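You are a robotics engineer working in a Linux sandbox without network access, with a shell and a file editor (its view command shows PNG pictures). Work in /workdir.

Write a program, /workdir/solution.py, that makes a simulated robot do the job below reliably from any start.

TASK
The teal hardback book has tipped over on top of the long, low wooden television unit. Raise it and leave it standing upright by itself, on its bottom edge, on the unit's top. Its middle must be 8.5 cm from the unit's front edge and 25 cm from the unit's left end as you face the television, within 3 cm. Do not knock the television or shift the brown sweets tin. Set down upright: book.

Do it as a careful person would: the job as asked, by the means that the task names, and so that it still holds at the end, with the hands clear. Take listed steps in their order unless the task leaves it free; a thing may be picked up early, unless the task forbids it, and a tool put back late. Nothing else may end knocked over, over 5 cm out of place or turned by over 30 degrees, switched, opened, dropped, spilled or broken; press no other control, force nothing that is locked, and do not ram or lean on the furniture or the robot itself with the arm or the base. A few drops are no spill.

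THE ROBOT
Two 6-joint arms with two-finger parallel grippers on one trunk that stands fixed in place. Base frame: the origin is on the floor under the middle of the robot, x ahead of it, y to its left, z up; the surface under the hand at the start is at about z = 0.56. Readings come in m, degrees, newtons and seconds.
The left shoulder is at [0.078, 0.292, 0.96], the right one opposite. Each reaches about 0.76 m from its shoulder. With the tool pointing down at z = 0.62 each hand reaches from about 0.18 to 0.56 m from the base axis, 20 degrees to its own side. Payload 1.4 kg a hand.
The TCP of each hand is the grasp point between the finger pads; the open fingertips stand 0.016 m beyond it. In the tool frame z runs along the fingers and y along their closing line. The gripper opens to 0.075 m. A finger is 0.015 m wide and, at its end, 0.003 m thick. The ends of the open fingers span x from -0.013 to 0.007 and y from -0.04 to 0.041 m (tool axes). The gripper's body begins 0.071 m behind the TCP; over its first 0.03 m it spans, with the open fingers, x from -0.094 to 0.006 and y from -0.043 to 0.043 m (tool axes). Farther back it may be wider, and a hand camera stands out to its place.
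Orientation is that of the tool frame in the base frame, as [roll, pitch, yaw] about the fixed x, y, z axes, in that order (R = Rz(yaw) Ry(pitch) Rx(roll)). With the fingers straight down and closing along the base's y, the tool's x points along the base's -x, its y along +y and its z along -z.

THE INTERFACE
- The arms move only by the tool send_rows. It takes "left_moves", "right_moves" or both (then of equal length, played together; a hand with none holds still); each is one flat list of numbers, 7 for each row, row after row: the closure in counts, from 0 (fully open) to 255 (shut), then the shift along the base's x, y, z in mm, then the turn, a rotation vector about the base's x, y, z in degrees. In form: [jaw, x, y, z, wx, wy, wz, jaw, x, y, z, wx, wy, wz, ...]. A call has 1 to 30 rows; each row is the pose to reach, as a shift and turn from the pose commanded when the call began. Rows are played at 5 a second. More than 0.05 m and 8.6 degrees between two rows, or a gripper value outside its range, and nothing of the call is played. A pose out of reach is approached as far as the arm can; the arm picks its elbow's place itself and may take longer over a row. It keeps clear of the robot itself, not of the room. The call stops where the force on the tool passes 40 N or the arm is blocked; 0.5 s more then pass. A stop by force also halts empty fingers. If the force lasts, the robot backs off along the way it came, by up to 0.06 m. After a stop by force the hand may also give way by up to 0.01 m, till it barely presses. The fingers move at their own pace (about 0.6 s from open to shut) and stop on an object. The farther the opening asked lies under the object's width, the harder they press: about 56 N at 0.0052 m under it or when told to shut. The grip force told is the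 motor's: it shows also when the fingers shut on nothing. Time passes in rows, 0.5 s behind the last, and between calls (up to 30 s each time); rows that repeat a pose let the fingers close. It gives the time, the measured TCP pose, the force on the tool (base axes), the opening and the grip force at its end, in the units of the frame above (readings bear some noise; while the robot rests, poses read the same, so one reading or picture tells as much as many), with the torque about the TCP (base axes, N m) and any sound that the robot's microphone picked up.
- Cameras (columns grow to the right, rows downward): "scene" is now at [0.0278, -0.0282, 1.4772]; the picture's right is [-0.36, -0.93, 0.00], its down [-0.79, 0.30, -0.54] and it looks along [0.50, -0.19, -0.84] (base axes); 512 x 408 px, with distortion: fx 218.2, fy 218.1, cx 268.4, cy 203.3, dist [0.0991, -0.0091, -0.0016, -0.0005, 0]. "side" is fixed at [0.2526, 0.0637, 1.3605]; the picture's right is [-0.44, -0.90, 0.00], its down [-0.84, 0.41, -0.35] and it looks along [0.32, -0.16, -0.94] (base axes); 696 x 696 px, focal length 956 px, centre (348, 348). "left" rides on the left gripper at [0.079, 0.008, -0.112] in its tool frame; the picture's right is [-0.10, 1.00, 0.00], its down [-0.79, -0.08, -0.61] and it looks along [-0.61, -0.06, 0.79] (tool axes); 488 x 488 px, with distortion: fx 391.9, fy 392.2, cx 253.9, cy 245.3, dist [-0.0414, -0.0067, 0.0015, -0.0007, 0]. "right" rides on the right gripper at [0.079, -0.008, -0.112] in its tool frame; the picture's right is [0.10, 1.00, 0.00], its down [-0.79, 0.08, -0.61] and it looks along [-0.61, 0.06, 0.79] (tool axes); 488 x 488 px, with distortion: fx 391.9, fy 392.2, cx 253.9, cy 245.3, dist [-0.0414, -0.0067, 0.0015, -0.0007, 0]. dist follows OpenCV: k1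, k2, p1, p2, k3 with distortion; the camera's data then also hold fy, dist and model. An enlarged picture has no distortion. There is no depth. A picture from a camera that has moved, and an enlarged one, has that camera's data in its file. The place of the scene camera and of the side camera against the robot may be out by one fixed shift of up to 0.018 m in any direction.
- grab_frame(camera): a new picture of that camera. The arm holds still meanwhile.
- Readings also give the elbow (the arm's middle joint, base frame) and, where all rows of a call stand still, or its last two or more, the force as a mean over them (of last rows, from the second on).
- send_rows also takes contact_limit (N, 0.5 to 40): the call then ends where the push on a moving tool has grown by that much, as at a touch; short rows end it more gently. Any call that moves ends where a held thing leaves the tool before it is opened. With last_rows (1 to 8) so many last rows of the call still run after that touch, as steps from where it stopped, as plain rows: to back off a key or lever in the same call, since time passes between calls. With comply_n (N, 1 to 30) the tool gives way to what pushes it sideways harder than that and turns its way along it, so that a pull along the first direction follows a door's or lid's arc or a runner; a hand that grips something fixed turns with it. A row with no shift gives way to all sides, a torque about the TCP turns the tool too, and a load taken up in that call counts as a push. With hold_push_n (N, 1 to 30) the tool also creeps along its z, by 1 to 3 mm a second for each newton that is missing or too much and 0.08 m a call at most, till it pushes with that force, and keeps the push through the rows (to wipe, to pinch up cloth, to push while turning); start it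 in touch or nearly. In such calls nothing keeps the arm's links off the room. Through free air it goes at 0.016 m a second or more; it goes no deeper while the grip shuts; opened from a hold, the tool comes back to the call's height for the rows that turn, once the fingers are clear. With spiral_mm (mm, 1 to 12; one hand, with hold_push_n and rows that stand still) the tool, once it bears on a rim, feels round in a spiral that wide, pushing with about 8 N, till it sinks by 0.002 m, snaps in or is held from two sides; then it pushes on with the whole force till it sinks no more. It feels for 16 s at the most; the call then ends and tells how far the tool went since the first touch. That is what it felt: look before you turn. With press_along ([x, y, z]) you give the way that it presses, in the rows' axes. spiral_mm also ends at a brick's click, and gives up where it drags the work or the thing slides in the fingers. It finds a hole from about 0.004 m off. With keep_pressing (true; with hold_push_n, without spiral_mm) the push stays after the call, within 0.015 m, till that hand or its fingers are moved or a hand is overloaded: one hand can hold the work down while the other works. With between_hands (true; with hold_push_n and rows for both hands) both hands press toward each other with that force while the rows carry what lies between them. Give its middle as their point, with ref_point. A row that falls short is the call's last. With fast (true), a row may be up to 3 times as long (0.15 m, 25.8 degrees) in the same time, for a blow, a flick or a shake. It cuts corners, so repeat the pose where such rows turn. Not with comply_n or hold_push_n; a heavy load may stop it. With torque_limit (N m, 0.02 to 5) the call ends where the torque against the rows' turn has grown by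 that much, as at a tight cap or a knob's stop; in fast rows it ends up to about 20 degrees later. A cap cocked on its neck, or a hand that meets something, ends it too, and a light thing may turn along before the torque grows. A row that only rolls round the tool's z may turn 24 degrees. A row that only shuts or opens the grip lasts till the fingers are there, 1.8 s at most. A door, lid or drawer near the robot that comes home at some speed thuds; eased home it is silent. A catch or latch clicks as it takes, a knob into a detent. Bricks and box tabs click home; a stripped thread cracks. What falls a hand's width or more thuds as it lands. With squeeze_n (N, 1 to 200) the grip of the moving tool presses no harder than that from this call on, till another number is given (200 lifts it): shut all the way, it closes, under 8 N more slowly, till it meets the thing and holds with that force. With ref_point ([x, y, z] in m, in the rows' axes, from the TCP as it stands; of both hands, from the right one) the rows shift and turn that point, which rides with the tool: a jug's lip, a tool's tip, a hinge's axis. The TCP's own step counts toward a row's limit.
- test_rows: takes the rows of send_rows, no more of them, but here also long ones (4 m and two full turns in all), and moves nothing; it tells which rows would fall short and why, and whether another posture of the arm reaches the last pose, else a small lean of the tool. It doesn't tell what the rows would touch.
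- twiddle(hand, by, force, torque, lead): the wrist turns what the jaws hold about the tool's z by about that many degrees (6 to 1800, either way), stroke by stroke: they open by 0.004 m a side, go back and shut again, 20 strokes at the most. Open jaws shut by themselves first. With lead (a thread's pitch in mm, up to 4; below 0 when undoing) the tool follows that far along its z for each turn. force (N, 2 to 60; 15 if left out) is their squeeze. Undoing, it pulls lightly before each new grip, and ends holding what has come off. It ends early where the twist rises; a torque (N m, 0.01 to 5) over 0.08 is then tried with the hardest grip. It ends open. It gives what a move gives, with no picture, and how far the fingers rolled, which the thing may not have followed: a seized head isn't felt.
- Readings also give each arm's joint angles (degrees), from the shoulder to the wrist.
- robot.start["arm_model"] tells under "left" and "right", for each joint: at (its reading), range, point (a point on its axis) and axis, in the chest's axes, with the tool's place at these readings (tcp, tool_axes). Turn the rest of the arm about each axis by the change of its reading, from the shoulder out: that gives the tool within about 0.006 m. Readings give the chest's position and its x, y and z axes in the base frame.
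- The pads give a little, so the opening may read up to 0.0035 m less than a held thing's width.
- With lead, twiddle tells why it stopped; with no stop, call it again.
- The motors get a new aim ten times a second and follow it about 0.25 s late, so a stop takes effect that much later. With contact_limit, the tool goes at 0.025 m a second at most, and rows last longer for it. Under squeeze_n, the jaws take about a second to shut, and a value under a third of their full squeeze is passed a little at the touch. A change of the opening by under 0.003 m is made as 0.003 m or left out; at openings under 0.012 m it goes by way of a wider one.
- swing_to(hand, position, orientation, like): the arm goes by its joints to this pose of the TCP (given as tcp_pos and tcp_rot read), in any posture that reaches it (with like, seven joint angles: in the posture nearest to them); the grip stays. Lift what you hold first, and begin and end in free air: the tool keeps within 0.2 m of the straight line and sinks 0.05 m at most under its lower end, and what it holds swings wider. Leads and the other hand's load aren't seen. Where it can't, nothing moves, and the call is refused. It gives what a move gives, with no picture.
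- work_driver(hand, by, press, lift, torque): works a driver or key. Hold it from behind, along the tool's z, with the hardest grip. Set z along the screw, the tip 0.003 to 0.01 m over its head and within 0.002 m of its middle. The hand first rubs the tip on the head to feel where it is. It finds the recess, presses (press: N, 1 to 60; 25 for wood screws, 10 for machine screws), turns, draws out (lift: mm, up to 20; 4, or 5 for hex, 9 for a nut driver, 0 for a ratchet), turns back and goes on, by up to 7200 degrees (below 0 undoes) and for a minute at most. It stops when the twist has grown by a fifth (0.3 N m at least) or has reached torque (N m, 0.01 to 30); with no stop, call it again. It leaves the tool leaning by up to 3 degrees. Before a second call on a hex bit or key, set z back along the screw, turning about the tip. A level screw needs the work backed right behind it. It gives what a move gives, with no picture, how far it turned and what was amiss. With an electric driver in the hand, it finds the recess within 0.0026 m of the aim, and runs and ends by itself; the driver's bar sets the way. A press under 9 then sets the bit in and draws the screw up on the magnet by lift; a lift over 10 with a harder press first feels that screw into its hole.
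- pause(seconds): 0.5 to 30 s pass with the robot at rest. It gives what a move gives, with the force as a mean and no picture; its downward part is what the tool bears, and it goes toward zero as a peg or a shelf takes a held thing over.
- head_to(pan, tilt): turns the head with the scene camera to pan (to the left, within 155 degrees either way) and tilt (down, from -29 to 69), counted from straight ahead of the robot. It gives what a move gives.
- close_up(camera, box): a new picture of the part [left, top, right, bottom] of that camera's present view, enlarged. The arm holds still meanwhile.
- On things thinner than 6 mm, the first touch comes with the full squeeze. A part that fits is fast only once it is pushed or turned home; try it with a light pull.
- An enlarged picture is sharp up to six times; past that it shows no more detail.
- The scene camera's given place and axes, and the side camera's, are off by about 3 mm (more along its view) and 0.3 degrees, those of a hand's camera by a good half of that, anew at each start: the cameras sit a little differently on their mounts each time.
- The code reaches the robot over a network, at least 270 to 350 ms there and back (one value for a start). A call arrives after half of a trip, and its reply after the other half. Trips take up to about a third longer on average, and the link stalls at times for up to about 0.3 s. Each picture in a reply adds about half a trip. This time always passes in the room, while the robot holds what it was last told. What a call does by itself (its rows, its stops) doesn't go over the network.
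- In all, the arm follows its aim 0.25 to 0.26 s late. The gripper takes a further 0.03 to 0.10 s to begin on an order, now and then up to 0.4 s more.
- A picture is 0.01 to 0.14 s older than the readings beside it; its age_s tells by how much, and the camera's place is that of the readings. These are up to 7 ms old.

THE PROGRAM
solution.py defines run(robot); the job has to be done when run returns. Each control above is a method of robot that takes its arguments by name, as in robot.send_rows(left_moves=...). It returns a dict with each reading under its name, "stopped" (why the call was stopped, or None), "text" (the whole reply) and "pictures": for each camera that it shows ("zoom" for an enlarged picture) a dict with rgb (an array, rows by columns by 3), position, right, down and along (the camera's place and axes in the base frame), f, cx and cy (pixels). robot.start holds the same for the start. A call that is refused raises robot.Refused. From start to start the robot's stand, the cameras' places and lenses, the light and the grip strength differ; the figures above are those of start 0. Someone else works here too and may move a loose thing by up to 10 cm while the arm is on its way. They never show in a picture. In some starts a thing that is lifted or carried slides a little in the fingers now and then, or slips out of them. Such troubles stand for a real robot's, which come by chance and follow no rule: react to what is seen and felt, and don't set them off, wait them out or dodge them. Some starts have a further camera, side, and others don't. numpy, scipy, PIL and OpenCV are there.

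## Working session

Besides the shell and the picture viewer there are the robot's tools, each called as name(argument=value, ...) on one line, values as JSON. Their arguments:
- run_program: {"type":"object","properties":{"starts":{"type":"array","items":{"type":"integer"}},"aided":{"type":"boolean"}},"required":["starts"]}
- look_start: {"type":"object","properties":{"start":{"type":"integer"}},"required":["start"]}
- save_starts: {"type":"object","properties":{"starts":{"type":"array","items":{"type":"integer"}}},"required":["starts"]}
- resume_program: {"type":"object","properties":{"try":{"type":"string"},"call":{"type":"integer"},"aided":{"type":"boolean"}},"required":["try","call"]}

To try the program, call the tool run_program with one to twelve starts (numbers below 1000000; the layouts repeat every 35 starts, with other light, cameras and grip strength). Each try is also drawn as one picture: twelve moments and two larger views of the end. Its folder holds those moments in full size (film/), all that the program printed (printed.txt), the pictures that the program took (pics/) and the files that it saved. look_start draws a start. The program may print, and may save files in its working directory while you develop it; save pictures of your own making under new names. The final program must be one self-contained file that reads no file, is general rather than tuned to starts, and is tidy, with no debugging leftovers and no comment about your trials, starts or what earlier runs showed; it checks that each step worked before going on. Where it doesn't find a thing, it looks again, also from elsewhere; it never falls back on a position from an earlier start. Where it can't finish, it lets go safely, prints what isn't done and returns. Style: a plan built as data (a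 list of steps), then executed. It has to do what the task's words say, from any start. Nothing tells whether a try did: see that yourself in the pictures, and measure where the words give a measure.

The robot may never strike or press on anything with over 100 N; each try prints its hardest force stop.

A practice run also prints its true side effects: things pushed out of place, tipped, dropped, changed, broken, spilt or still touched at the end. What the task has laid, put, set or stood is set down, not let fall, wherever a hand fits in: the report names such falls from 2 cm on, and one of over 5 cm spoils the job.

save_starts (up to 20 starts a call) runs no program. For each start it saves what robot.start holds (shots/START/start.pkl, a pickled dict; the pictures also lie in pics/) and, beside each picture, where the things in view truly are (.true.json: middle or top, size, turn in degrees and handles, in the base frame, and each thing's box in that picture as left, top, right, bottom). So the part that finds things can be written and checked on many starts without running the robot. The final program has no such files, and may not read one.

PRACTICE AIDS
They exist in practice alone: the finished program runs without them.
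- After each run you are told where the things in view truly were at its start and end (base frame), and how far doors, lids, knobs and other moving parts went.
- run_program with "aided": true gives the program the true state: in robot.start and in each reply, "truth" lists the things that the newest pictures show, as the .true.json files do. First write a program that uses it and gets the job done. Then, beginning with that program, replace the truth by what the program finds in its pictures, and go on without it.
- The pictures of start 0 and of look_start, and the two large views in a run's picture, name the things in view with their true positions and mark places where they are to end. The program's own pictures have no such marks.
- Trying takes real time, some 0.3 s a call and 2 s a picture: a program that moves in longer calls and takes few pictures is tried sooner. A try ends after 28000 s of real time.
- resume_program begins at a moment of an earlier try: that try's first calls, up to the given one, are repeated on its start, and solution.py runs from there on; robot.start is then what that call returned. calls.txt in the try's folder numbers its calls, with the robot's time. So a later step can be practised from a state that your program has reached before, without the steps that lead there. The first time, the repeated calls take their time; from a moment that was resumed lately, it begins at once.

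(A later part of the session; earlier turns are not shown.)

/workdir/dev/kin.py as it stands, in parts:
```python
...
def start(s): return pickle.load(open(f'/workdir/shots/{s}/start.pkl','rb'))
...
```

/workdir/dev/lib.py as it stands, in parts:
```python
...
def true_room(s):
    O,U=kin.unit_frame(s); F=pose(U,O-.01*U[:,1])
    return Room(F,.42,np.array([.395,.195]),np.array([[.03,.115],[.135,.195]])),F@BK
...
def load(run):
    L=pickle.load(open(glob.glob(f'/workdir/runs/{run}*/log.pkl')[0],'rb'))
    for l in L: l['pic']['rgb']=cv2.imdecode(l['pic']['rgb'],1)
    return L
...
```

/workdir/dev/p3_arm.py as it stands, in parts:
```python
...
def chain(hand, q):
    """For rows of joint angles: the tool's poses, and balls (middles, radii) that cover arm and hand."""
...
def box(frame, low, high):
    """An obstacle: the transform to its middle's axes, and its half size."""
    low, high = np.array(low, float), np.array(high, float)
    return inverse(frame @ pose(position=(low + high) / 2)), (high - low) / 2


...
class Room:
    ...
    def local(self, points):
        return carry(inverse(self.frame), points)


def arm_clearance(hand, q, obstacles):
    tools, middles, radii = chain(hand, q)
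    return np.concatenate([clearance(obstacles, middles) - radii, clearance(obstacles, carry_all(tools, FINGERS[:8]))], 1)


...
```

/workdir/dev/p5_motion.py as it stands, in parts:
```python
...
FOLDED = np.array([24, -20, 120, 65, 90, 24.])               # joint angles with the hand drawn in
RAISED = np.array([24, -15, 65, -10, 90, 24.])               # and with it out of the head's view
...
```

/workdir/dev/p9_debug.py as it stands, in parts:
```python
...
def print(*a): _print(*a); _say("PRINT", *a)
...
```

run_program(starts=[1000,1001,1002,1003,1004,1005,1006,1007,1008,1009,1010,1011])

```text
start 1000: the program ran to its end; ended at 56 s after 35 calls; force stops 0; side effects: television was pushed out of place; television is still touched; picture: runs/035_start1000/film.png
truly, at the start (base frame, m): book middle [0.496, -0.419, 0.6], turned 4.0 degrees; television cord middle [0.221, -0.699, 0.592]; television plug middle [0.381, -0.74, 0.78], turned -176.0 degrees; television middle [-0.081, -0.571, 0.8], turned -176.0 degrees
truly, at the end (base frame, m): book middle [0.496, -0.419, 0.6], turned 4.0 degrees; television plug middle [0.381, -0.74, 0.78], turned -176.0 degrees; sweets tin middle [0.583, -0.458, 0.577], turned 94.0 degrees
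Could not fold the arms out of the view: the right arm was stopped in row 18 (right hand): the arm was blocked (hand on something outside); the commanded pose is now the measured one.
Could not find the book and the furniture: the corner of the unit's left end and back edge doesn't show.
Not done: the book is not known to stand upright at its place.

start 1001: the program ran to its end; ended at 336 s after 125 calls; force stops 0; side effects: none; picture: runs/035_start1001/film.png
truly, at the start (base frame, m): book middle [0.65, -0.01, 0.6], turned 39.0 degrees; television middle [0.265, -0.465, 0.8], turned -141.0 degrees; television cord middle [0.586, -0.397, 0.592]; television plug middle [0.741, -0.338, 0.78], turned -141.0 degrees; sweets tin middle [0.744, 0.008, 0.577], turned 129.0 degrees
truly, at the end (base frame, m): book middle [0.571, -0.052, 0.677], turned 169.0 degrees
truly, parts that move: toy cupboard left door turns from 0 (shut) to 100 (open) degrees: 0 at the start, 0 to 0 on the way, 0 at the end; toy cupboard right door turns from 0 (shut) to 100 (open) degrees: 0 at the start, 0 to 0 on the way, 0 at the end
Could not look at the book from close by: the book is no longer where it was.
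The book stands upright, 0.5 cm from its place.

start 1002: the program ran to its end; ended at 132 s after 50 calls; force stops 0; side effects: none; picture: runs/035_start1002/film.png
truly, at the start (base frame, m): book middle [0.649, 0.054, 0.6], turned 43.0 degrees; television middle [0.298, -0.43, 0.8], turned -137.0 degrees; television cord middle [0.614, -0.337, 0.592]; television plug middle [0.764, -0.268, 0.78], turned -137.0 degrees; sweets tin middle [0.741, 0.078, 0.577], turned 133.0 degrees; toy cupboard right door middle [0.413, -0.003, 0.332], turned to 0.0 degrees (shut 0.0, open 100.0)
truly, at the end (base frame, m): book middle [0.56, 0.01, 0.677], turned 173.0 degrees; television rack top top [0.647, 0.076, 0.56], turned -137.0 degrees
truly, parts that move: toy cupboard right door turns from 0 (shut) to 100 (open) degrees: 0 at the start, 0 to 0 on the way, 0 at the end; toy cupboard left door turns from 0 (shut) to 100 (open) degrees: 0 at the start, 0 to 0 on the way, 0 at the end
The book stands upright, 1.4 cm from its place.

start 1003: the program ran to its end; ended at 276 s after 101 calls; force stops 0; side effects: none; picture: runs/035_start1003/film.png
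truly, at the start (base frame, m): book middle [0.65, -0.022, 0.6], turned 39.0 degrees; television middle [0.266, -0.479, 0.8], turned -141.0 degrees; television cord middle [0.587, -0.409, 0.592]; sweets tin middle [0.744, -0.004, 0.577], turned 129.0 degrees
truly, at the end (base frame, m): book middle [0.575, -0.06, 0.677], turned 10.0 degrees
truly, parts that move: toy cupboard left door turns from 0 (shut) to 100 (open) degrees: 0 at the start, 0 to 0 on the way, 0 at the end; toy cupboard right door turns from 0 (shut) to 100 (open) degrees: 0 at the start, 0 to 0 on the way, 0 at the end
Could not look at the book from close by: the book is no longer where it was.
The book stands upright, 0.3 cm from its place.

start 1004: the program ran to its end; ended at 221 s after 83 calls; force stops 0; side effects: none; picture: runs/035_start1004/film.png
truly, at the start (base frame, m): book middle [0.416, 0.481, 0.6], turned 95.0 degrees; television middle [0.577, -0.093, 0.8], turned -85.0 degrees; sweets tin middle [0.453, 0.569, 0.577], turned -175.0 degrees; toy cupboard left door middle [0.292, 0.51, 0.332], turned to 0.0 degrees (shut 0.0, open 100.0)
truly, at the end (base frame, m): book middle [0.405, 0.392, 0.677], turned -135.0 degrees
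truly, parts that move: toy cupboard left door turns from 0 (shut) to 100 (open) degrees: 0 at the start, 0 to 0 on the way, 0 at the end; toy cupboard right door turns from 0 (shut) to 100 (open) degrees: 0 at the start, 0 to 0 on the way, 0 at the end
Could not carry the book over its place: the left arm was stopped in row 21 (left hand): the held thing left the tool; the commanded pose is now the measured one.
The book stands upright, 0.3 cm from its place.

start 1005: the program ran to its end; ended at 138 s after 54 calls; force stops 0; side effects: none; picture: runs/035_start1005/film.png
truly, at the start (base frame, m): book middle [0.621, -0.037, 0.6], turned 38.0 degrees; television middle [0.229, -0.487, 0.8], turned -142.0 degrees; television plug middle [0.706, -0.367, 0.78], turned -142.0 degrees; television cord middle [0.551, -0.423, 0.592]; sweets tin middle [0.715, -0.021, 0.577], turned 128.0 degrees
truly, at the end (base frame, m): book middle [0.539, -0.072, 0.677], turned 169.0 degrees; television rack top top [0.621, -0.015, 0.56], turned -142.0 degrees
truly, parts that move: toy cupboard left door turns from 0 (shut) to 100 (open) degrees: 0 at the start, 0 to 0 on the way, 0 at the end; toy cupboard right door turns from 0 (shut) to 100 (open) degrees: 0 at the start, 0 to 0 on the way, 0 at the end
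The book stands upright, 0.6 cm from its place.

start 1006: the program ran to its end; ended at 137 s after 49 calls; force stops 0; side effects: none; picture: runs/035_start1006/film.png
truly, at the start (base frame, m): book middle [0.622, -0.011, 0.6], turned 39.0 degrees; television middle [0.24, -0.469, 0.8], turned -141.0 degrees; television cord middle [0.561, -0.398, 0.592]; television plug middle [0.715, -0.339, 0.78], turned -141.0 degrees; sweets tin middle [0.716, 0.008, 0.577], turned 129.0 degrees; toy cupboard right door middle [0.383, -0.051, 0.332], turned to 0.0 degrees (shut 0.0, open 100.0)
truly, at the end (base frame, m): book middle [0.535, -0.049, 0.677], turned 160.0 degrees; television rack top top [0.622, 0.012, 0.56], turned -141.0 degrees
truly, parts that move: toy cupboard right door turns from 0 (shut) to 100 (open) degrees: 0 at the start, 0 to 0 on the way, 0 at the end; toy cupboard left door turns from 0 (shut) to 100 (open) degrees: 0 at the start, 0 to 0 on the way, 0 at the end
The book stands upright, 1.1 cm from its place.

start 1007: the program ran to its end; ended at 449 s after 160 calls; force stops 0; side effects: none; picture: runs/035_start1007/film.png
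truly, at the start (base frame, m): book middle [0.641, 0.091, 0.6], turned 48.0 degrees; television middle [0.332, -0.42, 0.8], turned -132.0 degrees; sweets tin middle [0.73, 0.124, 0.577], turned 138.0 degrees; television cord middle [0.639, -0.301, 0.592]; television plug middle [0.782, -0.219, 0.78], turned -132.0 degrees
truly, at the end (base frame, m): book middle [0.571, 0.04, 0.677], turned 168.0 degrees
truly, parts that move: toy cupboard left door turns from 0 (shut) to 100 (open) degrees: 0 at the start, 0 to 0 on the way, 0 at the end; toy cupboard right door turns from 0 (shut) to 100 (open) degrees: 0 at the start, 0 to 0 on the way, 0 at the end
Could not look at the book from close by: the book is no longer where it was.
Could not draw the book over the front edge: the left arm was stopped in row 14 (left hand): the arm was blocked (hand on something outside); the commanded pose is now the measured one.
Could not draw the book over the front edge: the left arm was stopped in row 13 (left hand): the arm was blocked (hand on something outside); the commanded pose is now the measured one.
Could not draw the book over the front edge: the left arm was stopped in row 14 (left hand): the arm was blocked (hand on something outside); the commanded pose is now the measured one.
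The book stands upright, 0.0 cm from its place.

start 1008: the program ran to its end; ended at 281 s after 100 calls; force stops 0; side effects: none; picture: runs/035_start1008/film.png
truly, at the start (base frame, m): book middle [0.627, -0.08, 0.6], turned 39.0 degrees; television middle [0.247, -0.54, 0.8], turned -140.0 degrees; television cord middle [0.568, -0.467, 0.592]; sweets tin middle [0.721, -0.061, 0.577], turned 130.0 degrees; television plug middle [0.722, -0.407, 0.78], turned -140.0 degrees
truly, at the end (base frame, m): book middle [0.546, -0.115, 0.677], turned 10.0 degrees
truly, parts that move: toy cupboard left door turns from 0 (shut) to 100 (open) degrees: 0 at the start, 0 to 0 on the way, 0 at the end; toy cupboard right door turns from 0 (shut) to 100 (open) degrees: 0 at the start, 0 to 0 on the way, 0 at the end
Could not look at the book from close by: the book is no longer where it was.
The book stands upright, 0.6 cm from its place.

start 1009: the program ran to its end; ended at 352 s after 124 calls; force stops 0; side effects: none; picture: runs/035_start1009/film.png
truly, at the start (base frame, m): book middle [0.667, 0.008, 0.6], turned 42.0 degrees; television middle [0.307, -0.468, 0.8], turned -138.0 degrees; television cord middle [0.624, -0.382, 0.592]; television plug middle [0.775, -0.316, 0.78], turned -138.0 degrees
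truly, at the end (base frame, m): book middle [0.59, -0.039, 0.677], turned 172.0 degrees
truly, parts that move: toy cupboard left door turns from 0 (shut) to 100 (open) degrees: 0 at the start, 0 to 0 on the way, 0 at the end; toy cupboard right door turns from 0 (shut) to 100 (open) degrees: 0 at the start, 0 to 0 on the way, 0 at the end
Could not look at the book from close by: the book is no longer where it was.
The book stands upright, 0.4 cm from its place.

start 1010: the program ran to its end; ended at 273 s after 101 calls; force stops 0; side effects: none; picture: runs/035_start1010/film.png
truly, at the start (base frame, m): book middle [0.5, -0.404, 0.6], turned 5.0 degrees; television plug middle [0.392, -0.728, 0.78], turned -175.0 degrees; sweets tin middle [0.588, -0.441, 0.577], turned 95.0 degrees; television cord middle [0.231, -0.69, 0.592]; television middle [-0.074, -0.568, 0.8], turned -175.0 degrees
truly, at the end (base frame, m): book middle [0.415, -0.391, 0.677], turned 165.0 degrees
truly, parts that move: toy cupboard left door turns from 0 (shut) to 100 (open) degrees: 0 at the start, 0 to 0 on the way, 0 at the end; toy cupboard right door turns from 0 (shut) to 100 (open) degrees: 0 at the start, 0 to 0 on the way, 0 at the end
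Could not look at the book from close by: the book is no longer where it was.
The book stands upright, 0.2 cm from its place.

start 1011: the program ran to its end; ended at 350 s after 123 calls; force stops 0; side effects: none; picture: runs/035_start1011/film.png
truly, at the start (base frame, m): book middle [0.645, -0.001, 0.6], turned 46.0 degrees; television middle [0.32, -0.502, 0.8], turned -134.0 degrees; television cord middle [0.63, -0.393, 0.592]; television plug middle [0.776, -0.315, 0.78], turned -134.0 degrees; sweets tin middle [0.735, 0.029, 0.577], turned 136.0 degrees
truly, at the end (base frame, m): book middle [0.566, -0.05, 0.677], turned 166.0 degrees
truly, parts that move: toy cupboard left door turns from 0 (shut) to 100 (open) degrees: 0 at the start, 0 to 0 on the way, 0 at the end; toy cupboard right door turns from 0 (shut) to 100 (open) degrees: 0 at the start, 0 to 0 on the way, 0 at the end
Could not bring the hand to the book: the hand's camera doesn't see the book where it should be.
The book stands upright, 0.7 cm from its place.
```

View /workdir/runs/035_start1000/film.png

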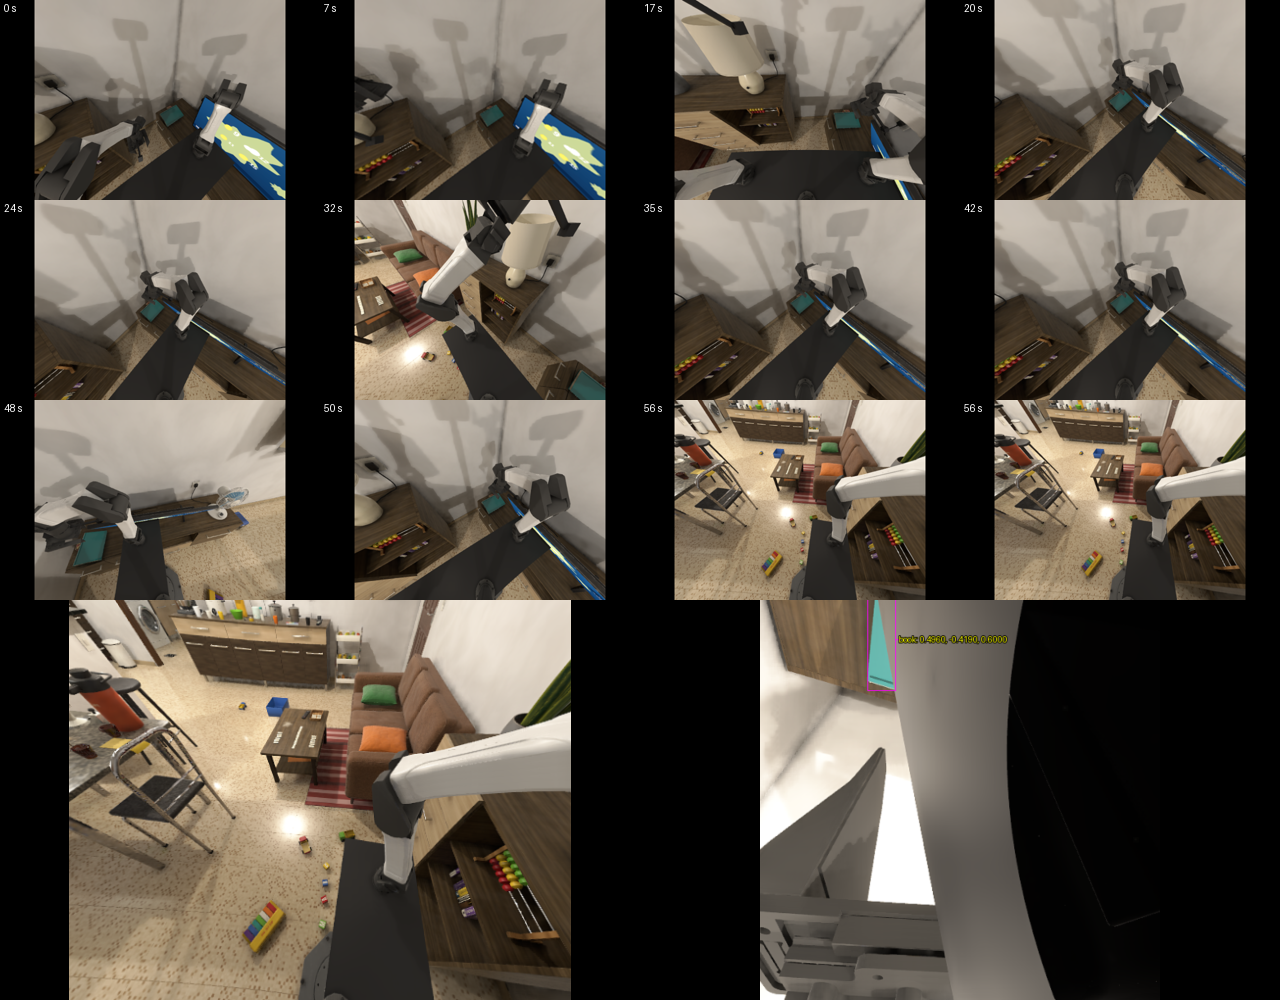

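```bash
cd /workdir/runs/035_start1000; cat calls.txt | cut -c1-300 | head -12; ls . film pics | head -60; cat ../035_start10*/printed.txt | grep -vE "^(Could not|The book stands|Not done)" | sort | uniq -c
```

```text
1 6.8 s send_rows
2 10.4 s send_rows
3 14.8 s send_rows
4 16.6 s head_to
5 16.9 s grab_frame
6 19.2 s head_to
7 19.5 s grab_frame
8 20.2 s close_up
9 20.7 s close_up
10 23.9 s head_to
11 24.2 s grab_frame
12 26.0 s head_to
.:
calls.txt
film
film.png
pics
printed.txt
solution.py

film:
00_0s.png
01_7s.png
02_17s.png
03_20s.png
04_24s.png
05_32s.png
06_35s.png
07_42s.png
08_48s.png
09_50s.png
10_56s.png
11_56s.png

pics:
000_left.json
000_left.png
000_right.json
000_right.png
000_scene.json
000_scene.png
000_side.json
000_side.png
007_scene.json
007_scene.png
009_scene.json
009_scene.png
010_zoom.json
010_zoom.png
011_zoom.json
011_zoom.png
013_scene.json
013_scene.png
015_scene.json
015_scene.png
016_zoom.json
016_zoom.png
017_zoom.json
017_zoom.png
019_scene.json
019_scene.png
021_scene.json
021_scene.png
022_zoom.json
022_zoom.png
023_zoom.json
023_zoom.png
025_scene.json
025_scene.png
027_scene.json
027_scene.png
028_zoom.json
```

save_starts(starts=[1000,1010,1035,1070,1105,1140,1175,1210,1018,1053,1088,1123,1032,1067,1102,1137,1045,1080,1115,1004])

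```text
shots/1000: start.pkl, pics/000_scene.true.json, pics/000_right.true.json, pics/000_left.true.json, pics/000_side.true.json
shots/1010: start.pkl, pics/000_scene.true.json, pics/000_right.true.json, pics/000_left.true.json, pics/000_side.true.json
shots/1035: start.pkl, pics/000_scene.true.json, pics/000_right.true.json, pics/000_left.true.json, pics/000_side.true.json
shots/1070: start.pkl, pics/000_scene.true.json, pics/000_right.true.json, pics/000_left.true.json, pics/000_side.true.json
shots/1105: start.pkl, pics/000_scene.true.json, pics/000_right.true.json, pics/000_left.true.json, pics/000_side.true.json
shots/1140: start.pkl, pics/000_scene.true.json, pics/000_right.true.json, pics/000_left.true.json, pics/000_side.true.json
shots/1175: start.pkl, pics/000_scene.true.json, pics/000_right.true.json, pics/000_left.true.json, pics/000_side.true.json
shots/1210: start.pkl, pics/000_scene.true.json, pics/000_right.true.json, pics/000_left.true.json, pics/000_side.true.json
shots/1018: start.pkl, pics/000_scene.true.json, pics/000_right.true.json, pics/000_left.true.json, pics/000_side.true.json
shots/1053: start.pkl, pics/000_scene.true.json, pics/000_right.true.json, pics/000_left.true.json, pics/000_side.true.json
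shots/1088: start.pkl, pics/000_scene.true.json, pics/000_right.true.json, pics/000_left.true.json, pics/000_side.true.json
shots/1123: start.pkl, pics/000_scene.true.json, pics/000_right.true.json, pics/000_left.true.json, pics/000_side.true.json
shots/1032: start.pkl, pics/000_scene.true.json, pics/000_right.true.json, pics/000_left.true.json, pics/000_side.true.json
shots/1067: start.pkl, pics/000_scene.true.json, pics/000_right.true.json, pics/000_left.true.json, pics/000_side.true.json
shots/1102: start.pkl, pics/000_scene.true.json, pics/000_right.true.json, pics/000_left.true.json, pics/000_side.true.json
shots/1137: start.pkl, pics/000_scene.true.json, pics/000_right.true.json, pics/000_left.true.json, pics/000_side.true.json
shots/1045: start.pkl, pics/000_scene.true.json, pics/000_right.true.json, pics/000_left.true.json, pics/000_side.true.json
shots/1080: start.pkl, pics/000_scene.true.json, pics/000_right.true.json, pics/000_left.true.json, pics/000_side.true.json
shots/1115: start.pkl, pics/000_scene.true.json, pics/000_right.true.json, pics/000_left.true.json, pics/000_side.true.json
shots/1004: start.pkl, pics/000_scene.true.json, pics/000_right.true.json, pics/000_left.true.json, pics/000_side.true.json
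```

```bash
cd /workdir/dev; cat > t31.py <<'E'
from lib import *
import os
np.set_printoptions(precision=0)
def blind(hand,q):
    return np.vstack([np.linspace(q,FOLDED,20),np.linspace(FOLDED,RAISED,20)])
ss=sorted([int(d) for d in os.listdir('/workdir/shots')],key=lambda s:(s%35,s)) if len(sys.argv)<2 else map(int,sys.argv[1:])
if __name__=='__main__':
  for s in ss:
    st=pickle.load(open(f'/workdir/shots/{s}/start.pkl','rb')); room,book=true_room(s%35); out=[]
    tv=[box(room.frame,[.385,.195,0],[1.1,.25,.48])]
    for hand in ('left','right'):
        q=np.delete(st[hand+'_joint angles'],2); tool=chain(hand,q)[0][0]
        out.append('%s q%s at%s tv%4.0f>%4.0f'%(hand[0],q,room.local(tool[:3,3])*1000,1000*arm_clearance(hand,q,tv).min(),1000*arm_clearance(hand,blind(hand,q),tv).min()))
    print('%4d %2d'%(s,s%35),' | '.join(out),st['head pan, tilt'])
E
python3 t31.py; cat ../shots/1000/pics/000_scene.true.json | head -c 1800
```

```text
   0  0 l q[24. 43. 81. 56. 90. 24.] at[ 216. -109.  266.] tv 262> 262 | r q[24. 31. 98. 51. 90. 24.] at[422.  66. 277.] tv  20>  20 [-20.9, 57.6]
   1  1 l q[ 10.  30. 100.  50.  90.  10.] at[ 211. -119.  275.] tv 262> 256 | r q[31. 41. 81. 57. 90. 31.] at[449.  76. 278.] tv   8>   8 [3.7, 63.3]
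   2  2 l q[ 20.  29. 108.  43.  90.  20.] at[ 253. -198.  253.] tv 315> 315 | r q[ 25.  42. 102.  36.  90.  25.] at[446.  49. 191.] tv  36>  36 [-13.5, 52.2]
   3  3 l q[52. 47. 95. 38. 90. 51.] at[ 326. -261.  186.] tv 390> 390 | r q[-18.  17. 129.  33.  90. -18.] at[315. 102. 241.] tv  72>  72 [-53.7, 59.5]
  38  3 l q[54. 40. 82. 58. 90. 54.] at[ 331. -234.  282.] tv 362> 362 | r q[-25.  26. 124.  30.  90. -25.] at[306. 151. 216.] tv  24>  24 [-37.9, 57.5]
1018  3 l q[51. 37. 93. 50. 90. 50.] at[ 327. -271.  260.] tv 399> 399 | r q[-23.  21. 128.  30.  90. -23.] at[315. 129. 226.] tv  44>  44 [-28.5, 55.7]
1053  3 l q[51. 35. 91. 53. 90. 50.] at[ 327. -270.  278.] tv 398> 398 | r q[-19.  28. 117.  35.  90. -19.] at[269. 126. 229.] tv  55>  55 [-20.4, 54.8]
1088  3 l q[45. 48. 81. 51. 90. 44.] at[ 267. -269.  230.] tv 413> 413 | r q[-23.  23. 116.  41.  90. -23.] at[284. 145. 257.] tv  32>  32 [-19.1, 63.6]
1123  3 l q[44. 50. 82. 47. 90. 44.] at[ 265. -269.  209.] tv 413> 413 | r q[-18.  20. 125.  35.  90. -18.] at[302. 111. 243.] tv  63>  63 [-44.2, 68.8]
   4  4 l q[ 1. 45. 86. 49. 90.  1.] at[ 112. -158.  234.] tv 360> 298 | r q[28. 37. 88. 55. 90. 28.] at[445.  67. 283.] tv  17>  17 [-14.4, 65.9]
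   5  5 l q[28. 50. 81. 49. 90. 27.] at[ 247. -138.  216.] tv 265> 265 | r q[14. 39. 91. 50. 90. 14.] at[443.  79. 255.] tv   7>   7 [8.7, 47.5]
   6  6 l q[  8.  31. 120.  29.  90.   8.] at[ 194. -162.  201.] tv 306> 269 | r q[29. 38. 88. 54. 90. 28.] at[444.  87. 273.] tv  -2>  -2 [-8.1, 66.5]
   7  7 l q[ 18.  32. 115.  33.  90.  18.] at[ 283. -160.  212.] tv 266> 265 | r q[27. 36. 90. 54. 90. 27.] at[481.  74. 276.] tv  10>  10 [2.4, 63.7]
   8  8 l q[ 21.  31. 106.  42.  90.  21.] at[ 268. -195.  244.] tv 306> 306 | r q[ 21.  32. 108.  39.  90.  21.] at[495.  51. 233.] tv  34>  34 [-0.3, 51.8]
   9  9 l q[  9.  38. 108.  34.  90.   9.] at[ 193. -148.  198.] tv 298> 281 | r q[27. 43. 97. 39. 90. 26.] at[466.  86. 202.] tv  -1>  -1 [7.7, 67.5]
  10 10 l q[15. 43. 82. 56. 90. 15.] at[ 234. -125.  265.] tv 257> 257 | r q[26. 38. 96. 46. 90. 26.] at[502.  37. 241.] tv  47>  47 [27.8, 51.2]
  11 11 l q[ 7. 34. 92. 53. 90.  7.] at[ 167. -113.  281.] tv 285> 270 | r q[27. 39. 94. 47. 90. 27.] at[479.  83. 241.] tv   2>   2 [2.0, 66.0]
  12 12 l q[28. 35. 89. 55. 90. 27.] at[ 284. -177.  285.] tv 287> 287 | r q[ 19.  26. 111.  43.  90.  18.] at[495.  36. 258.] tv  50>  50 [16.5, 59.1]
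  47 12 l q[28. 41. 93. 46. 90. 28.] at[ 288. -171.  232.] tv 280> 280 | r q[ 16.  32. 119.  28.  90.  16.] at[516.  46. 197.] tv  40>  40 [-7.6, 55.4]
  13 13 l q[ 16.  27. 116.  37.  90.  16.] at[ 264. -135.  235.] tv 247> 247 | r q[ 33.  26. 104.  49.  90.  33.] at[514.  39. 281.] tv  46>  40 [14.8, 68.8]
  14 14 l q[25. 32. 96. 52. 90. 25.] at[ 254. -185.  284.] tv 302> 302 | r q[ 21.  31. 106.  42.  90.  21.] at[470.  27. 246.] tv  59>  59 [-9.5, 61.7]
  15 15 l q[ 9. 44. 85. 51. 90.  9.] at[ 183. -140.  242.] tv 301> 288 | r q[ 24.  42. 104.  34.  90.  24.] at[500.  77. 187.] tv   8>   8 [23.8, 56.3]
  16 16 l q[ 16.  21. 114.  44.  90.  16.] at[ 255. -220.  273.] tv 331> 330 | r q[27. 35. 90. 55. 90. 27.] at[474.  26. 285.] tv  59>  59 [-13.1, 65.1]
  17 17 l q[44. 46. 83. 50. 90. 43.] at[ 300. -295.  236.] tv 425> 425 | r q[-15.  20. 136.  25.  90. -15.] at[402.  61. 209.] tv  58>  58 [-48.7, 61.8]
1032 17 l q[54. 42. 85. 53. 90. 54.] at[ 368. -258.  258.] tv 367> 367 | r q[-22.  22. 118.  41.  90. -22.] at[367. 115. 257.] tv  18>  18 [-26.9, 61.0]
1067 17 l q[54. 39. 82. 58. 90. 53.] at[ 368. -260.  291.] tv 370> 370 | r q[-25.  33. 120.  27.  90. -25.] at[369. 133. 191.] tv   9>   9 [-20.5, 68.1]
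1102 17 l q[53. 47. 92. 40. 90. 52.] at[ 366. -269.  194.] tv 380> 380 | r q[-26.  23. 110.  48.  90. -26.] at[359. 143. 281.] tv  16>  16 [-36.5, 49.4]
1137 17 l q[52. 37. 87. 56. 90. 52.] at[ 365. -276.  285.] tv 387> 387 | r q[-17.  35. 118.  28.  90. -17.] at[341.  96. 186.] tv  51>  51 [-40.1, 50.6]
  18 18 l q[27. 38. 94. 48. 90. 27.] at[ 243. -165.  248.] tv 287> 287 | r q[ 22.  41. 107.  31.  90.  22.] at[448.  17. 184.] tv  68>  68 [-16.3, 66.4]
  19 19 l q[ 19.  30. 111.  39.  90.  19.] at[ 280. -168.  238.] tv 274> 274 | r q[ 26.  42. 100.  37.  90.  26.] at[488.  63. 198.] tv  22>  22 [13.3, 66.2]
  20 20 l q[52. 45. 93. 42. 90. 52.] at[ 358. -293.  205.] tv 409> 409 | r q[-16.  32. 117.  32.  90. -16.] at[317.  69. 206.] tv  89>  89 [-27.6, 66.4]
1000 20 l q[51. 39. 94. 46. 90. 51.] at[ 356. -308.  240.] tv 424> 424 | r q[-62.  34. 107.  37.  90. -62.] at[485. 301. 224.] tv -26> -46 [-31.7, 46.5]
1035 20 l q[54. 49. 89. 41. 90. 54.] at[ 360. -279.  191.] tv 393> 393 | r q[-16.  23. 130.  27.  90. -16.] at[367.  54. 212.] tv  72>  72 [-20.4, 46.6]
1070 20 l q[45. 50. 81. 49. 90. 45.] at[ 295. -302.  218.] tv 434> 434 | r q[-23.  23. 133.  24.  90. -23.] at[388.  80. 202.] tv  41>  41 [-55.4, 57.8]
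1105 20 l q[53. 43. 90. 47. 90. 52.] at[ 359. -288.  231.] tv 403> 403 | r q[-14.  16. 124.  40.  90. -14.] at[354.  46. 261.] tv  84>  84 [-19.4, 65.0]
1140 20 l q[53. 40. 86. 54. 90. 53.] at[ 361. -283.  272.] tv 398> 398 | r q[-23.  26. 135.  19.  90. -23.] at[394.  79. 184.] tv  40>  40 [-59.2, 47.2]
1175 20 l q[54. 46. 87. 47. 90. 54.] at[ 361. -274.  221.] tv 386> 386 | r q[-18.  21. 110.  48.  90. -18.] at[319.  83. 287.] tv  78>  78 [-25.9, 68.8]
1210 20 l q[53. 44. 90. 45. 90. 53.] at[ 360. -286.  222.] tv 401> 401 | r q[-12.  10. 143.  28.  90. -12.] at[417.  20. 230.] tv  94>  94 [-33.2, 59.5]
  21 21 l q[28. 45. 94. 40. 90. 28.] at[ 297. -148.  199.] tv 254> 254 | r q[ 16.  33. 107.  39.  90.  16.] at[498.  80. 231.] tv   6>   6 [18.9, 56.9]
  22 22 l q[12. 45. 98. 37. 90. 12.] at[ 226. -168.  186.] tv 300> 294 | r q[ 22.  30. 103.  47.  90.  22.] at[520.  69. 266.] tv  16>  16 [20.6, 50.8]
  23 23 l q[29. 43. 92. 44. 90. 28.] at[ 293. -153.  222.] tv 260> 260 | r q[ 17.  25. 113.  42.  90.  17.] at[514.  51. 259.] tv  35>  35 [-12.4, 49.7]
  24 24 l q[-12.  26. 112.  42.  90. -13.] at[264.  39. 256.] tv  89>  56 | r q[51. 35. 89. 56. 90. 51.] at[609. -75. 289.] tv 146> 142 [52.4, 57.4]
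  59 24 l q[-17.  34. 107.  39.  90. -16.] at[232.  57. 227.] tv  95>  49 | r q[55. 50. 87. 43. 90. 54.] at[574. -78. 194.] tv 149> 130 [50.5, 66.1]
1004 24 l q[-62.  39. 108.  32.  90. -62.] at[  -5. -103.  192.] tv 381> 115 | r q[52. 37. 86. 57. 90. 52.] at[596. -76. 288.] tv 146> 141 [38.9, 54.3]
  25 25 l q[30. 42. 86. 50. 90. 30.] at[ 271. -128.  246.] tv 248> 248 | r q[ 19.  28. 110.  41.  90.  19.] at[468.  57. 251.] tv  29>  29 [11.2, 68.8]
  26 26 l q[ 22.  30. 101.  50.  90.  22.] at[ 257. -184.  276.] tv 303> 303 | r q[ 17.  27. 116.  37.  90.  17.] at[503.  80. 235.] tv   7>   7 [-5.7, 49.3]
  27 27 l q[ 18.  34. 114.  31.  90.  19.] at[ 284. -173.  199.] tv 276> 276 | r q[28. 37. 87. 56. 90. 28.] at[480.  44. 283.] tv  40>  40 [-5.0, 58.5]
  28 28 l q[23. 47. 81. 52. 90. 23.] at[ 192. -176.  238.] tv 330> 330 | r q[ -0.  23. 130.  27.  90.  -0.] at[550.  79. 211.] tv   8>   8 [-3.4, 52.4]
  63 28 l q[27. 44. 98. 38. 89. 27.] at[ 233. -199.  192.] tv 328> 328 | r q[ -0.  27. 130.  22.  90.  -0.] at[552.  81. 193.] tv   6>   6 [10.9, 59.4]
  29 29 l q[ 25.  42. 102.  35.  90.  25.] at[ 298. -181.  191.] tv 284> 284 | r q[ 18.  30. 114.  36.  90.  18.] at[537.  43. 224.] tv  43>  43 [-15.2, 59.0]
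  30 30 l q[53. 43. 91. 46. 90. 52.] at[ 356. -280.  229.] tv 393> 393 | r q[-18.  37. 113.  29.  90. -18.] at[310. 104. 188.] tv  73>  73 [-19.7, 68.8]
1010 30 l q[51. 40. 94. 46. 90. 51.] at[ 351. -296.  237.] tv 411> 411 | r q[-20.  29. 121.  29.  90. -20.] at[344. 104. 207.] tv  44>  44 [-53.4, 50.5]
1045 30 l q[45. 47. 79. 53. 90. 45.] at[ 294. -289.  240.] tv 422> 422 | r q[-24.  11. 126.  43.  90. -24.] at[389. 101. 284.] tv  20>  20 [-55.7, 66.3]
1080 30 l q[45. 52. 81. 47. 90. 45.] at[ 291. -289.  202.] tv 422> 422 | r q[-78.  28. 110.  39.  90. -78.] at[594. 327. 252.] tv  -1> -49 [-23.1, 68.8]
1115 30 l q[53. 47. 91. 41. 90. 53.] at[ 357. -276.  196.] tv 388> 388 | r q[-22.  29. 116.  34.  90. -22.] at[334. 120. 225.] tv  45>  45 [-37.4, 50.1]
  31 31 l q[ 23.  39. 105.  36.  90.  23.] at[ 245. -197.  202.] tv 314> 314 | r q[20. 37. 85. 58. 90. 20.] at[438.  47. 291.] tv  37>  37 [-16.6, 53.4]
  32 32 l q[18. 38. 91. 51. 90. 18.] at[ 236. -195.  259.] tv 323> 323 | r q[ 15.  41. 104.  34.  90.  15.] at[484.  82. 193.] tv   4>   4 [5.7, 60.8]
  33 33 l q[27. 37. 92. 50. 90. 27.] at[ 293. -170.  262.] tv 275> 275 | r q[20. 38. 96. 46. 90. 20.] at[458.  46. 245.] tv  40>  40 [1.5, 68.8]
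  34 34 l q[14. 47. 84. 49. 90. 13.] at[ 158. -184.  221.] tv 352> 347 | r q[ 23.  38. 106.  36.  90.  23.] at[454.  20. 205.] tv  65>  65 [6.4, 65.3]
{"time_s": 0.0, "things": [{"name": "book", "centre": [0.496, -0.419, 0.6], "size": [0.032, 0.16, 0.235], "yaw": 4.0, "tilt": 90, "foot_top_z": [0.56, 0.641], "box": [255, 214, 305, 259]}, {"name": "television cord", "centre": [0.221, -0.699, 0.592], "corners": [[-0.075, -0.668, 0.566], [0.393, -0.726, 0.629], [0.393, -0.723, 0.608], [-0.075, -0.668, 0.566]], "top_z": 0.75}, {"name": "television plug", "centre": [0.381, -0.74, 0.78], "size": [0.036, 0.04, 0.043], "yaw": -176.0, "tilt": 90, "foot_top_z": [0.76, 0.8]}, {"name": "television", "centre": [-0.081, -0.571, 0.8], "size": [0.73, 0.19, 0.48], "yaw": -176.0, "tilt": 0, "foot_top_z": [0.56, 1.04], "box": [321, 191, 551, 428]}]}
```

```bash
cd /workdir/dev; python3 - <<'E'
from PIL import Image
ims=[Image.open(f'/workdir/shots/1000/pics/000_{c}.png').convert('RGB') for c in ('scene','side','left','right')]
W=Image.new('RGB',(1500,1180))
W.paste(ims[0].resize((820,653)),(0,0)); W.paste(ims[1].resize((660,660)),(830,0)); W.paste(ims[2],(0,680)); W.paste(ims[3],(830,680)); W.save('m1.png')
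E
```

```text
(no output)
```

View /workdir/dev/m1.png

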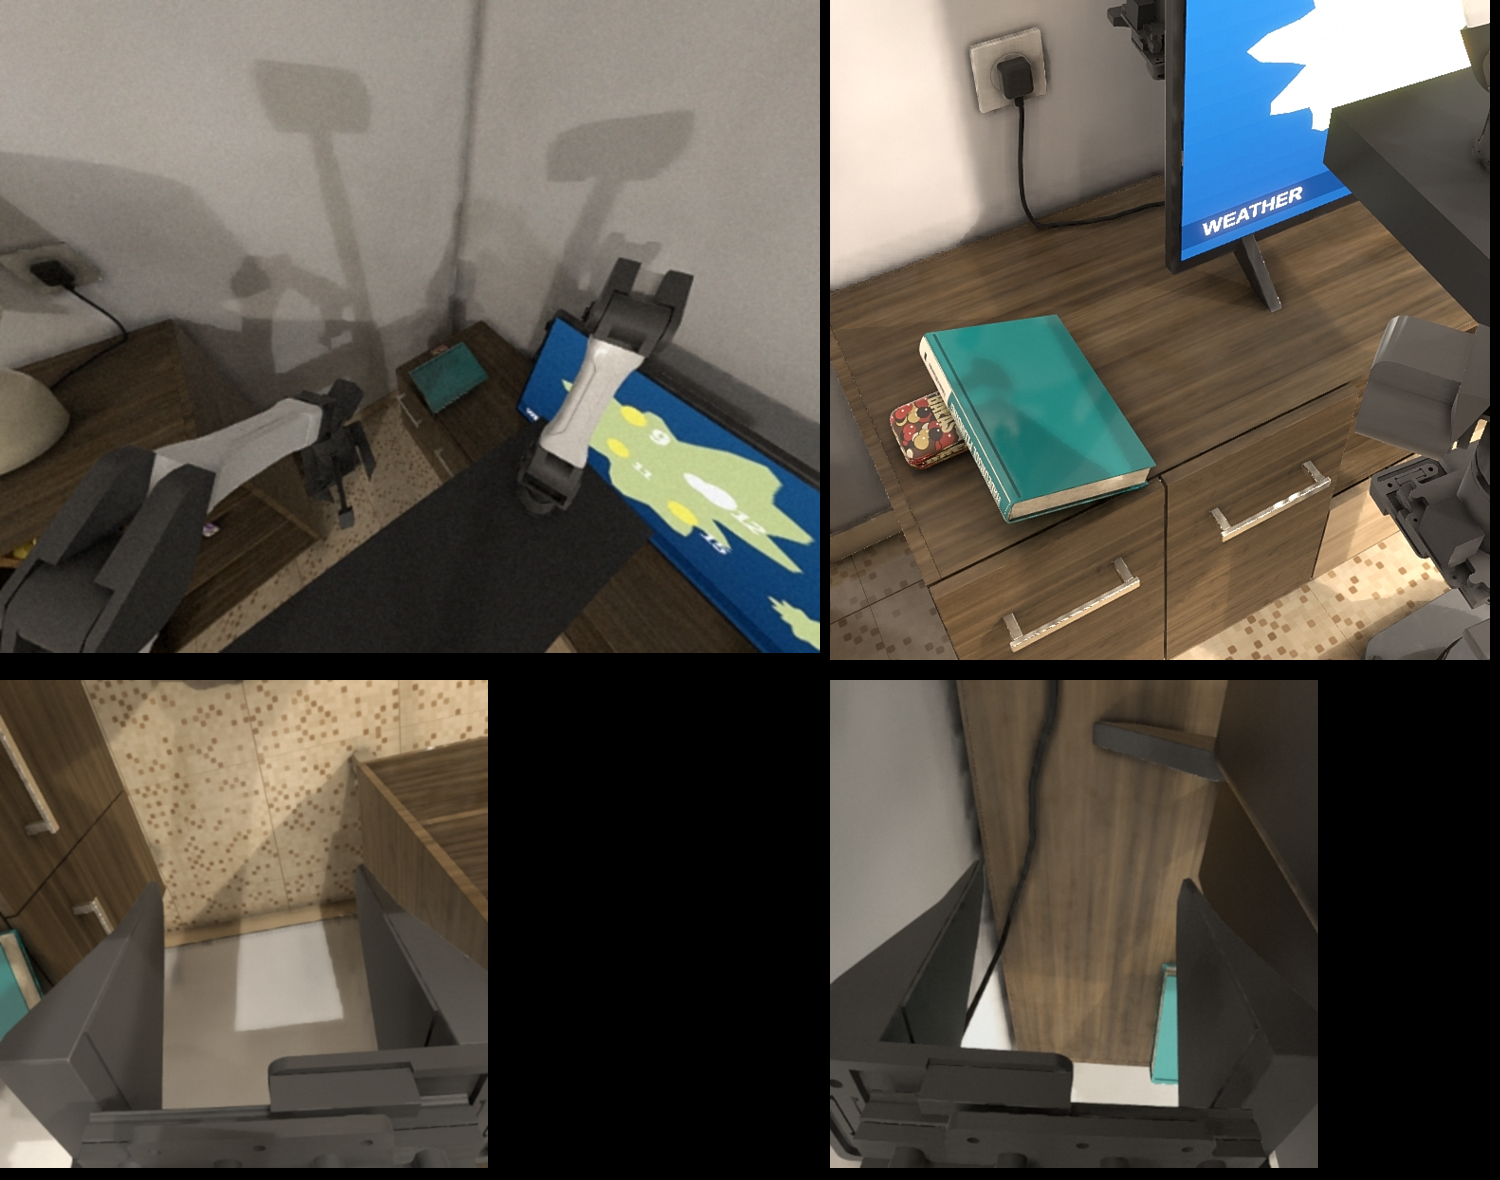

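save_starts(starts=[2120,2155,2190,2225,2260,2295,2330,2365,2400,2435,2130,2165,2200,2235,2270,2305,2340,2375,2410,2445])

```text
shots/2120: start.pkl, pics/000_scene.true.json, pics/000_right.true.json, pics/000_left.true.json, pics/000_side.true.json
shots/2155: start.pkl, pics/000_scene.true.json, pics/000_right.true.json, pics/000_left.true.json, pics/000_side.true.json
shots/2190: start.pkl, pics/000_scene.true.json, pics/000_right.true.json, pics/000_left.true.json, pics/000_side.true.json
shots/2225: start.pkl, pics/000_scene.true.json, pics/000_right.true.json, pics/000_left.true.json, pics/000_side.true.json
shots/2260: start.pkl, pics/000_scene.true.json, pics/000_right.true.json, pics/000_left.true.json, pics/000_side.true.json
shots/2295: start.pkl, pics/000_scene.true.json, pics/000_right.true.json, pics/000_left.true.json, pics/000_side.true.json
shots/2330: start.pkl, pics/000_scene.true.json, pics/000_right.true.json, pics/000_left.true.json, pics/000_side.true.json
shots/2365: start.pkl, pics/000_scene.true.json, pics/000_right.true.json, pics/000_left.true.json, pics/000_side.true.json
shots/2400: start.pkl, pics/000_scene.true.json, pics/000_right.true.json, pics/000_left.true.json, pics/000_side.true.json
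shots/2435: start.pkl, pics/000_scene.true.json, pics/000_right.true.json, pics/000_left.true.json, pics/000_side.true.json
shots/2130: start.pkl, pics/000_scene.true.json, pics/000_right.true.json, pics/000_left.true.json, pics/000_side.true.json
shots/2165: start.pkl, pics/000_scene.true.json, pics/000_right.true.json, pics/000_left.true.json, pics/000_side.true.json
shots/2200: start.pkl, pics/000_scene.true.json, pics/000_right.true.json, pics/000_left.true.json, pics/000_side.true.json
shots/2235: start.pkl, pics/000_scene.true.json, pics/000_right.true.json, pics/000_left.true.json, pics/000_side.true.json
shots/2270: start.pkl, pics/000_scene.true.json, pics/000_right.true.json, pics/000_left.true.json, pics/000_side.true.json
shots/2305: start.pkl, pics/000_scene.true.json, pics/000_right.true.json, pics/000_left.true.json, pics/000_side.true.json
shots/2340: start.pkl, pics/000_scene.true.json, pics/000_right.true.json, pics/000_left.true.json, pics/000_side.true.json
shots/2375: start.pkl, pics/000_scene.true.json, pics/000_right.true.json, pics/000_left.true.json, pics/000_side.true.json
shots/2410: start.pkl, pics/000_scene.true.json, pics/000_right.true.json, pics/000_left.true.json, pics/000_side.true.json
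shots/2445: start.pkl, pics/000_scene.true.json, pics/000_right.true.json, pics/000_left.true.json, pics/000_side.true.json
```

save_starts(starts=[2117,2152,2187,2222,2257,2292,2327,2362,2397,2432,2103,2138,2173,2208,2243,2278,2313,2348,2383,2418])

```text
shots/2117: start.pkl, pics/000_scene.true.json, pics/000_right.true.json, pics/000_left.true.json, pics/000_side.true.json
shots/2152: start.pkl, pics/000_scene.true.json, pics/000_right.true.json, pics/000_left.true.json, pics/000_side.true.json
shots/2187: start.pkl, pics/000_scene.true.json, pics/000_right.true.json, pics/000_left.true.json, pics/000_side.true.json
shots/2222: start.pkl, pics/000_scene.true.json, pics/000_right.true.json, pics/000_left.true.json, pics/000_side.true.json
shots/2257: start.pkl, pics/000_scene.true.json, pics/000_right.true.json, pics/000_left.true.json, pics/000_side.true.json
shots/2292: start.pkl, pics/000_scene.true.json, pics/000_right.true.json, pics/000_left.true.json, pics/000_side.true.json
shots/2327: start.pkl, pics/000_scene.true.json, pics/000_right.true.json, pics/000_left.true.json, pics/000_side.true.json
shots/2362: start.pkl, pics/000_scene.true.json, pics/000_right.true.json, pics/000_left.true.json, pics/000_side.true.json
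shots/2397: start.pkl, pics/000_scene.true.json, pics/000_right.true.json, pics/000_left.true.json, pics/000_side.true.json
shots/2432: start.pkl, pics/000_scene.true.json, pics/000_right.true.json, pics/000_left.true.json, pics/000_side.true.json
shots/2103: start.pkl, pics/000_scene.true.json, pics/000_right.true.json, pics/000_left.true.json, pics/000_side.true.json
shots/2138: start.pkl, pics/000_scene.true.json, pics/000_right.true.json, pics/000_left.true.json, pics/000_side.true.json
shots/2173: start.pkl, pics/000_scene.true.json, pics/000_right.true.json, pics/000_left.true.json, pics/000_side.true.json
shots/2208: start.pkl, pics/000_scene.true.json, pics/000_right.true.json, pics/000_left.true.json, pics/000_side.true.json
shots/2243: start.pkl, pics/000_scene.true.json, pics/000_right.true.json, pics/000_left.true.json, pics/000_side.true.json
shots/2278: start.pkl, pics/000_scene.true.json, pics/000_right.true.json, pics/000_left.true.json, pics/000_side.true.json
shots/2313: start.pkl, pics/000_scene.true.json, pics/000_right.true.json, pics/000_left.true.json, pics/000_side.true.json
shots/2348: start.pkl, pics/000_scene.true.json, pics/000_right.true.json, pics/000_left.true.json, pics/000_side.true.json
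shots/2383: start.pkl, pics/000_scene.true.json, pics/000_right.true.json, pics/000_left.true.json, pics/000_side.true.json
shots/2418: start.pkl, pics/000_scene.true.json, pics/000_right.true.json, pics/000_left.true.json, pics/000_side.true.json
```

save_starts(starts=[2124,2159,2194,2229,2264,2299,2334,2369,2404,2439,2128,2163,2198,2233,2268,2303,2338,2373,2408,2443])

```text
shots/2124: start.pkl, pics/000_scene.true.json, pics/000_right.true.json, pics/000_left.true.json, pics/000_side.true.json
shots/2159: start.pkl, pics/000_scene.true.json, pics/000_right.true.json, pics/000_left.true.json, pics/000_side.true.json
shots/2194: start.pkl, pics/000_scene.true.json, pics/000_right.true.json, pics/000_left.true.json, pics/000_side.true.json
shots/2229: start.pkl, pics/000_scene.true.json, pics/000_right.true.json, pics/000_left.true.json, pics/000_side.true.json
shots/2264: start.pkl, pics/000_scene.true.json, pics/000_right.true.json, pics/000_left.true.json, pics/000_side.true.json
shots/2299: start.pkl, pics/000_scene.true.json, pics/000_right.true.json, pics/000_left.true.json, pics/000_side.true.json
shots/2334: start.pkl, pics/000_scene.true.json, pics/000_right.true.json, pics/000_left.true.json, pics/000_side.true.json
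shots/2369: start.pkl, pics/000_scene.true.json, pics/000_right.true.json, pics/000_left.true.json, pics/000_side.true.json
shots/2404: start.pkl, pics/000_scene.true.json, pics/000_right.true.json, pics/000_left.true.json, pics/000_side.true.json
shots/2439: start.pkl, pics/000_scene.true.json, pics/000_right.true.json, pics/000_left.true.json, pics/000_side.true.json
shots/2128: start.pkl, pics/000_scene.true.json, pics/000_right.true.json, pics/000_left.true.json, pics/000_side.true.json
shots/2163: start.pkl, pics/000_scene.true.json, pics/000_right.true.json, pics/000_left.true.json, pics/000_side.true.json
shots/2198: start.pkl, pics/000_scene.true.json, pics/000_right.true.json, pics/000_left.true.json, pics/000_side.true.json
shots/2233: start.pkl, pics/000_scene.true.json, pics/000_right.true.json, pics/000_left.true.json, pics/000_side.true.json
shots/2268: start.pkl, pics/000_scene.true.json, pics/000_right.true.json, pics/000_left.true.json, pics/000_side.true.json
shots/2303: start.pkl, pics/000_scene.true.json, pics/000_right.true.json, pics/000_left.true.json, pics/000_side.true.json
shots/2338: start.pkl, pics/000_scene.true.json, pics/000_right.true.json, pics/000_left.true.json, pics/000_side.true.json
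shots/2373: start.pkl, pics/000_scene.true.json, pics/000_right.true.json, pics/000_left.true.json, pics/000_side.true.json
shots/2408: start.pkl, pics/000_scene.true.json, pics/000_right.true.json, pics/000_left.true.json, pics/000_side.true.json
shots/2443: start.pkl, pics/000_scene.true.json, pics/000_right.true.json, pics/000_left.true.json, pics/000_side.true.json
```

save_starts(starts=[2105,2140,2175,2210,2125,2160,2195,2230,2100,2135,2170,2205,2126,2161,2196,2231,2123,2158,2193,2228])

```text
shots/2105: start.pkl, pics/000_scene.true.json, pics/000_right.true.json, pics/000_left.true.json, pics/000_side.true.json
shots/2140: start.pkl, pics/000_scene.true.json, pics/000_right.true.json, pics/000_left.true.json, pics/000_side.true.json
shots/2175: start.pkl, pics/000_scene.true.json, pics/000_right.true.json, pics/000_left.true.json, pics/000_side.true.json
shots/2210: start.pkl, pics/000_scene.true.json, pics/000_right.true.json, pics/000_left.true.json, pics/000_side.true.json
shots/2125: start.pkl, pics/000_scene.true.json, pics/000_right.true.json, pics/000_left.true.json, pics/000_side.true.json
shots/2160: start.pkl, pics/000_scene.true.json, pics/000_right.true.json, pics/000_left.true.json, pics/000_side.true.json
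shots/2195: start.pkl, pics/000_scene.true.json, pics/000_right.true.json, pics/000_left.true.json, pics/000_side.true.json
shots/2230: start.pkl, pics/000_scene.true.json, pics/000_right.true.json, pics/000_left.true.json, pics/000_side.true.json
shots/2100: start.pkl, pics/000_scene.true.json, pics/000_right.true.json, pics/000_left.true.json, pics/000_side.true.json
shots/2135: start.pkl, pics/000_scene.true.json, pics/000_right.true.json, pics/000_left.true.json, pics/000_side.true.json
shots/2170: start.pkl, pics/000_scene.true.json, pics/000_right.true.json, pics/000_left.true.json, pics/000_side.true.json
shots/2205: start.pkl, pics/000_scene.true.json, pics/000_right.true.json, pics/000_left.true.json, pics/000_side.true.json
shots/2126: start.pkl, pics/000_scene.true.json, pics/000_right.true.json, pics/000_left.true.json, pics/000_side.true.json
shots/2161: start.pkl, pics/000_scene.true.json, pics/000_right.true.json, pics/000_left.true.json, pics/000_side.true.json
shots/2196: start.pkl, pics/000_scene.true.json, pics/000_right.true.json, pics/000_left.true.json, pics/000_side.true.json
shots/2231: start.pkl, pics/000_scene.true.json, pics/000_right.true.json, pics/000_left.true.json, pics/000_side.true.json
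shots/2123: start.pkl, pics/000_scene.true.json, pics/000_right.true.json, pics/000_left.true.json, pics/000_side.true.json
shots/2158: start.pkl, pics/000_scene.true.json, pics/000_right.true.json, pics/000_left.true.json, pics/000_side.true.json
shots/2193: start.pkl, pics/000_scene.true.json, pics/000_right.true.json, pics/000_left.true.json, pics/000_side.true.json
shots/2228: start.pkl, pics/000_scene.true.json, pics/000_right.true.json, pics/000_left.true.json, pics/000_side.true.json
```

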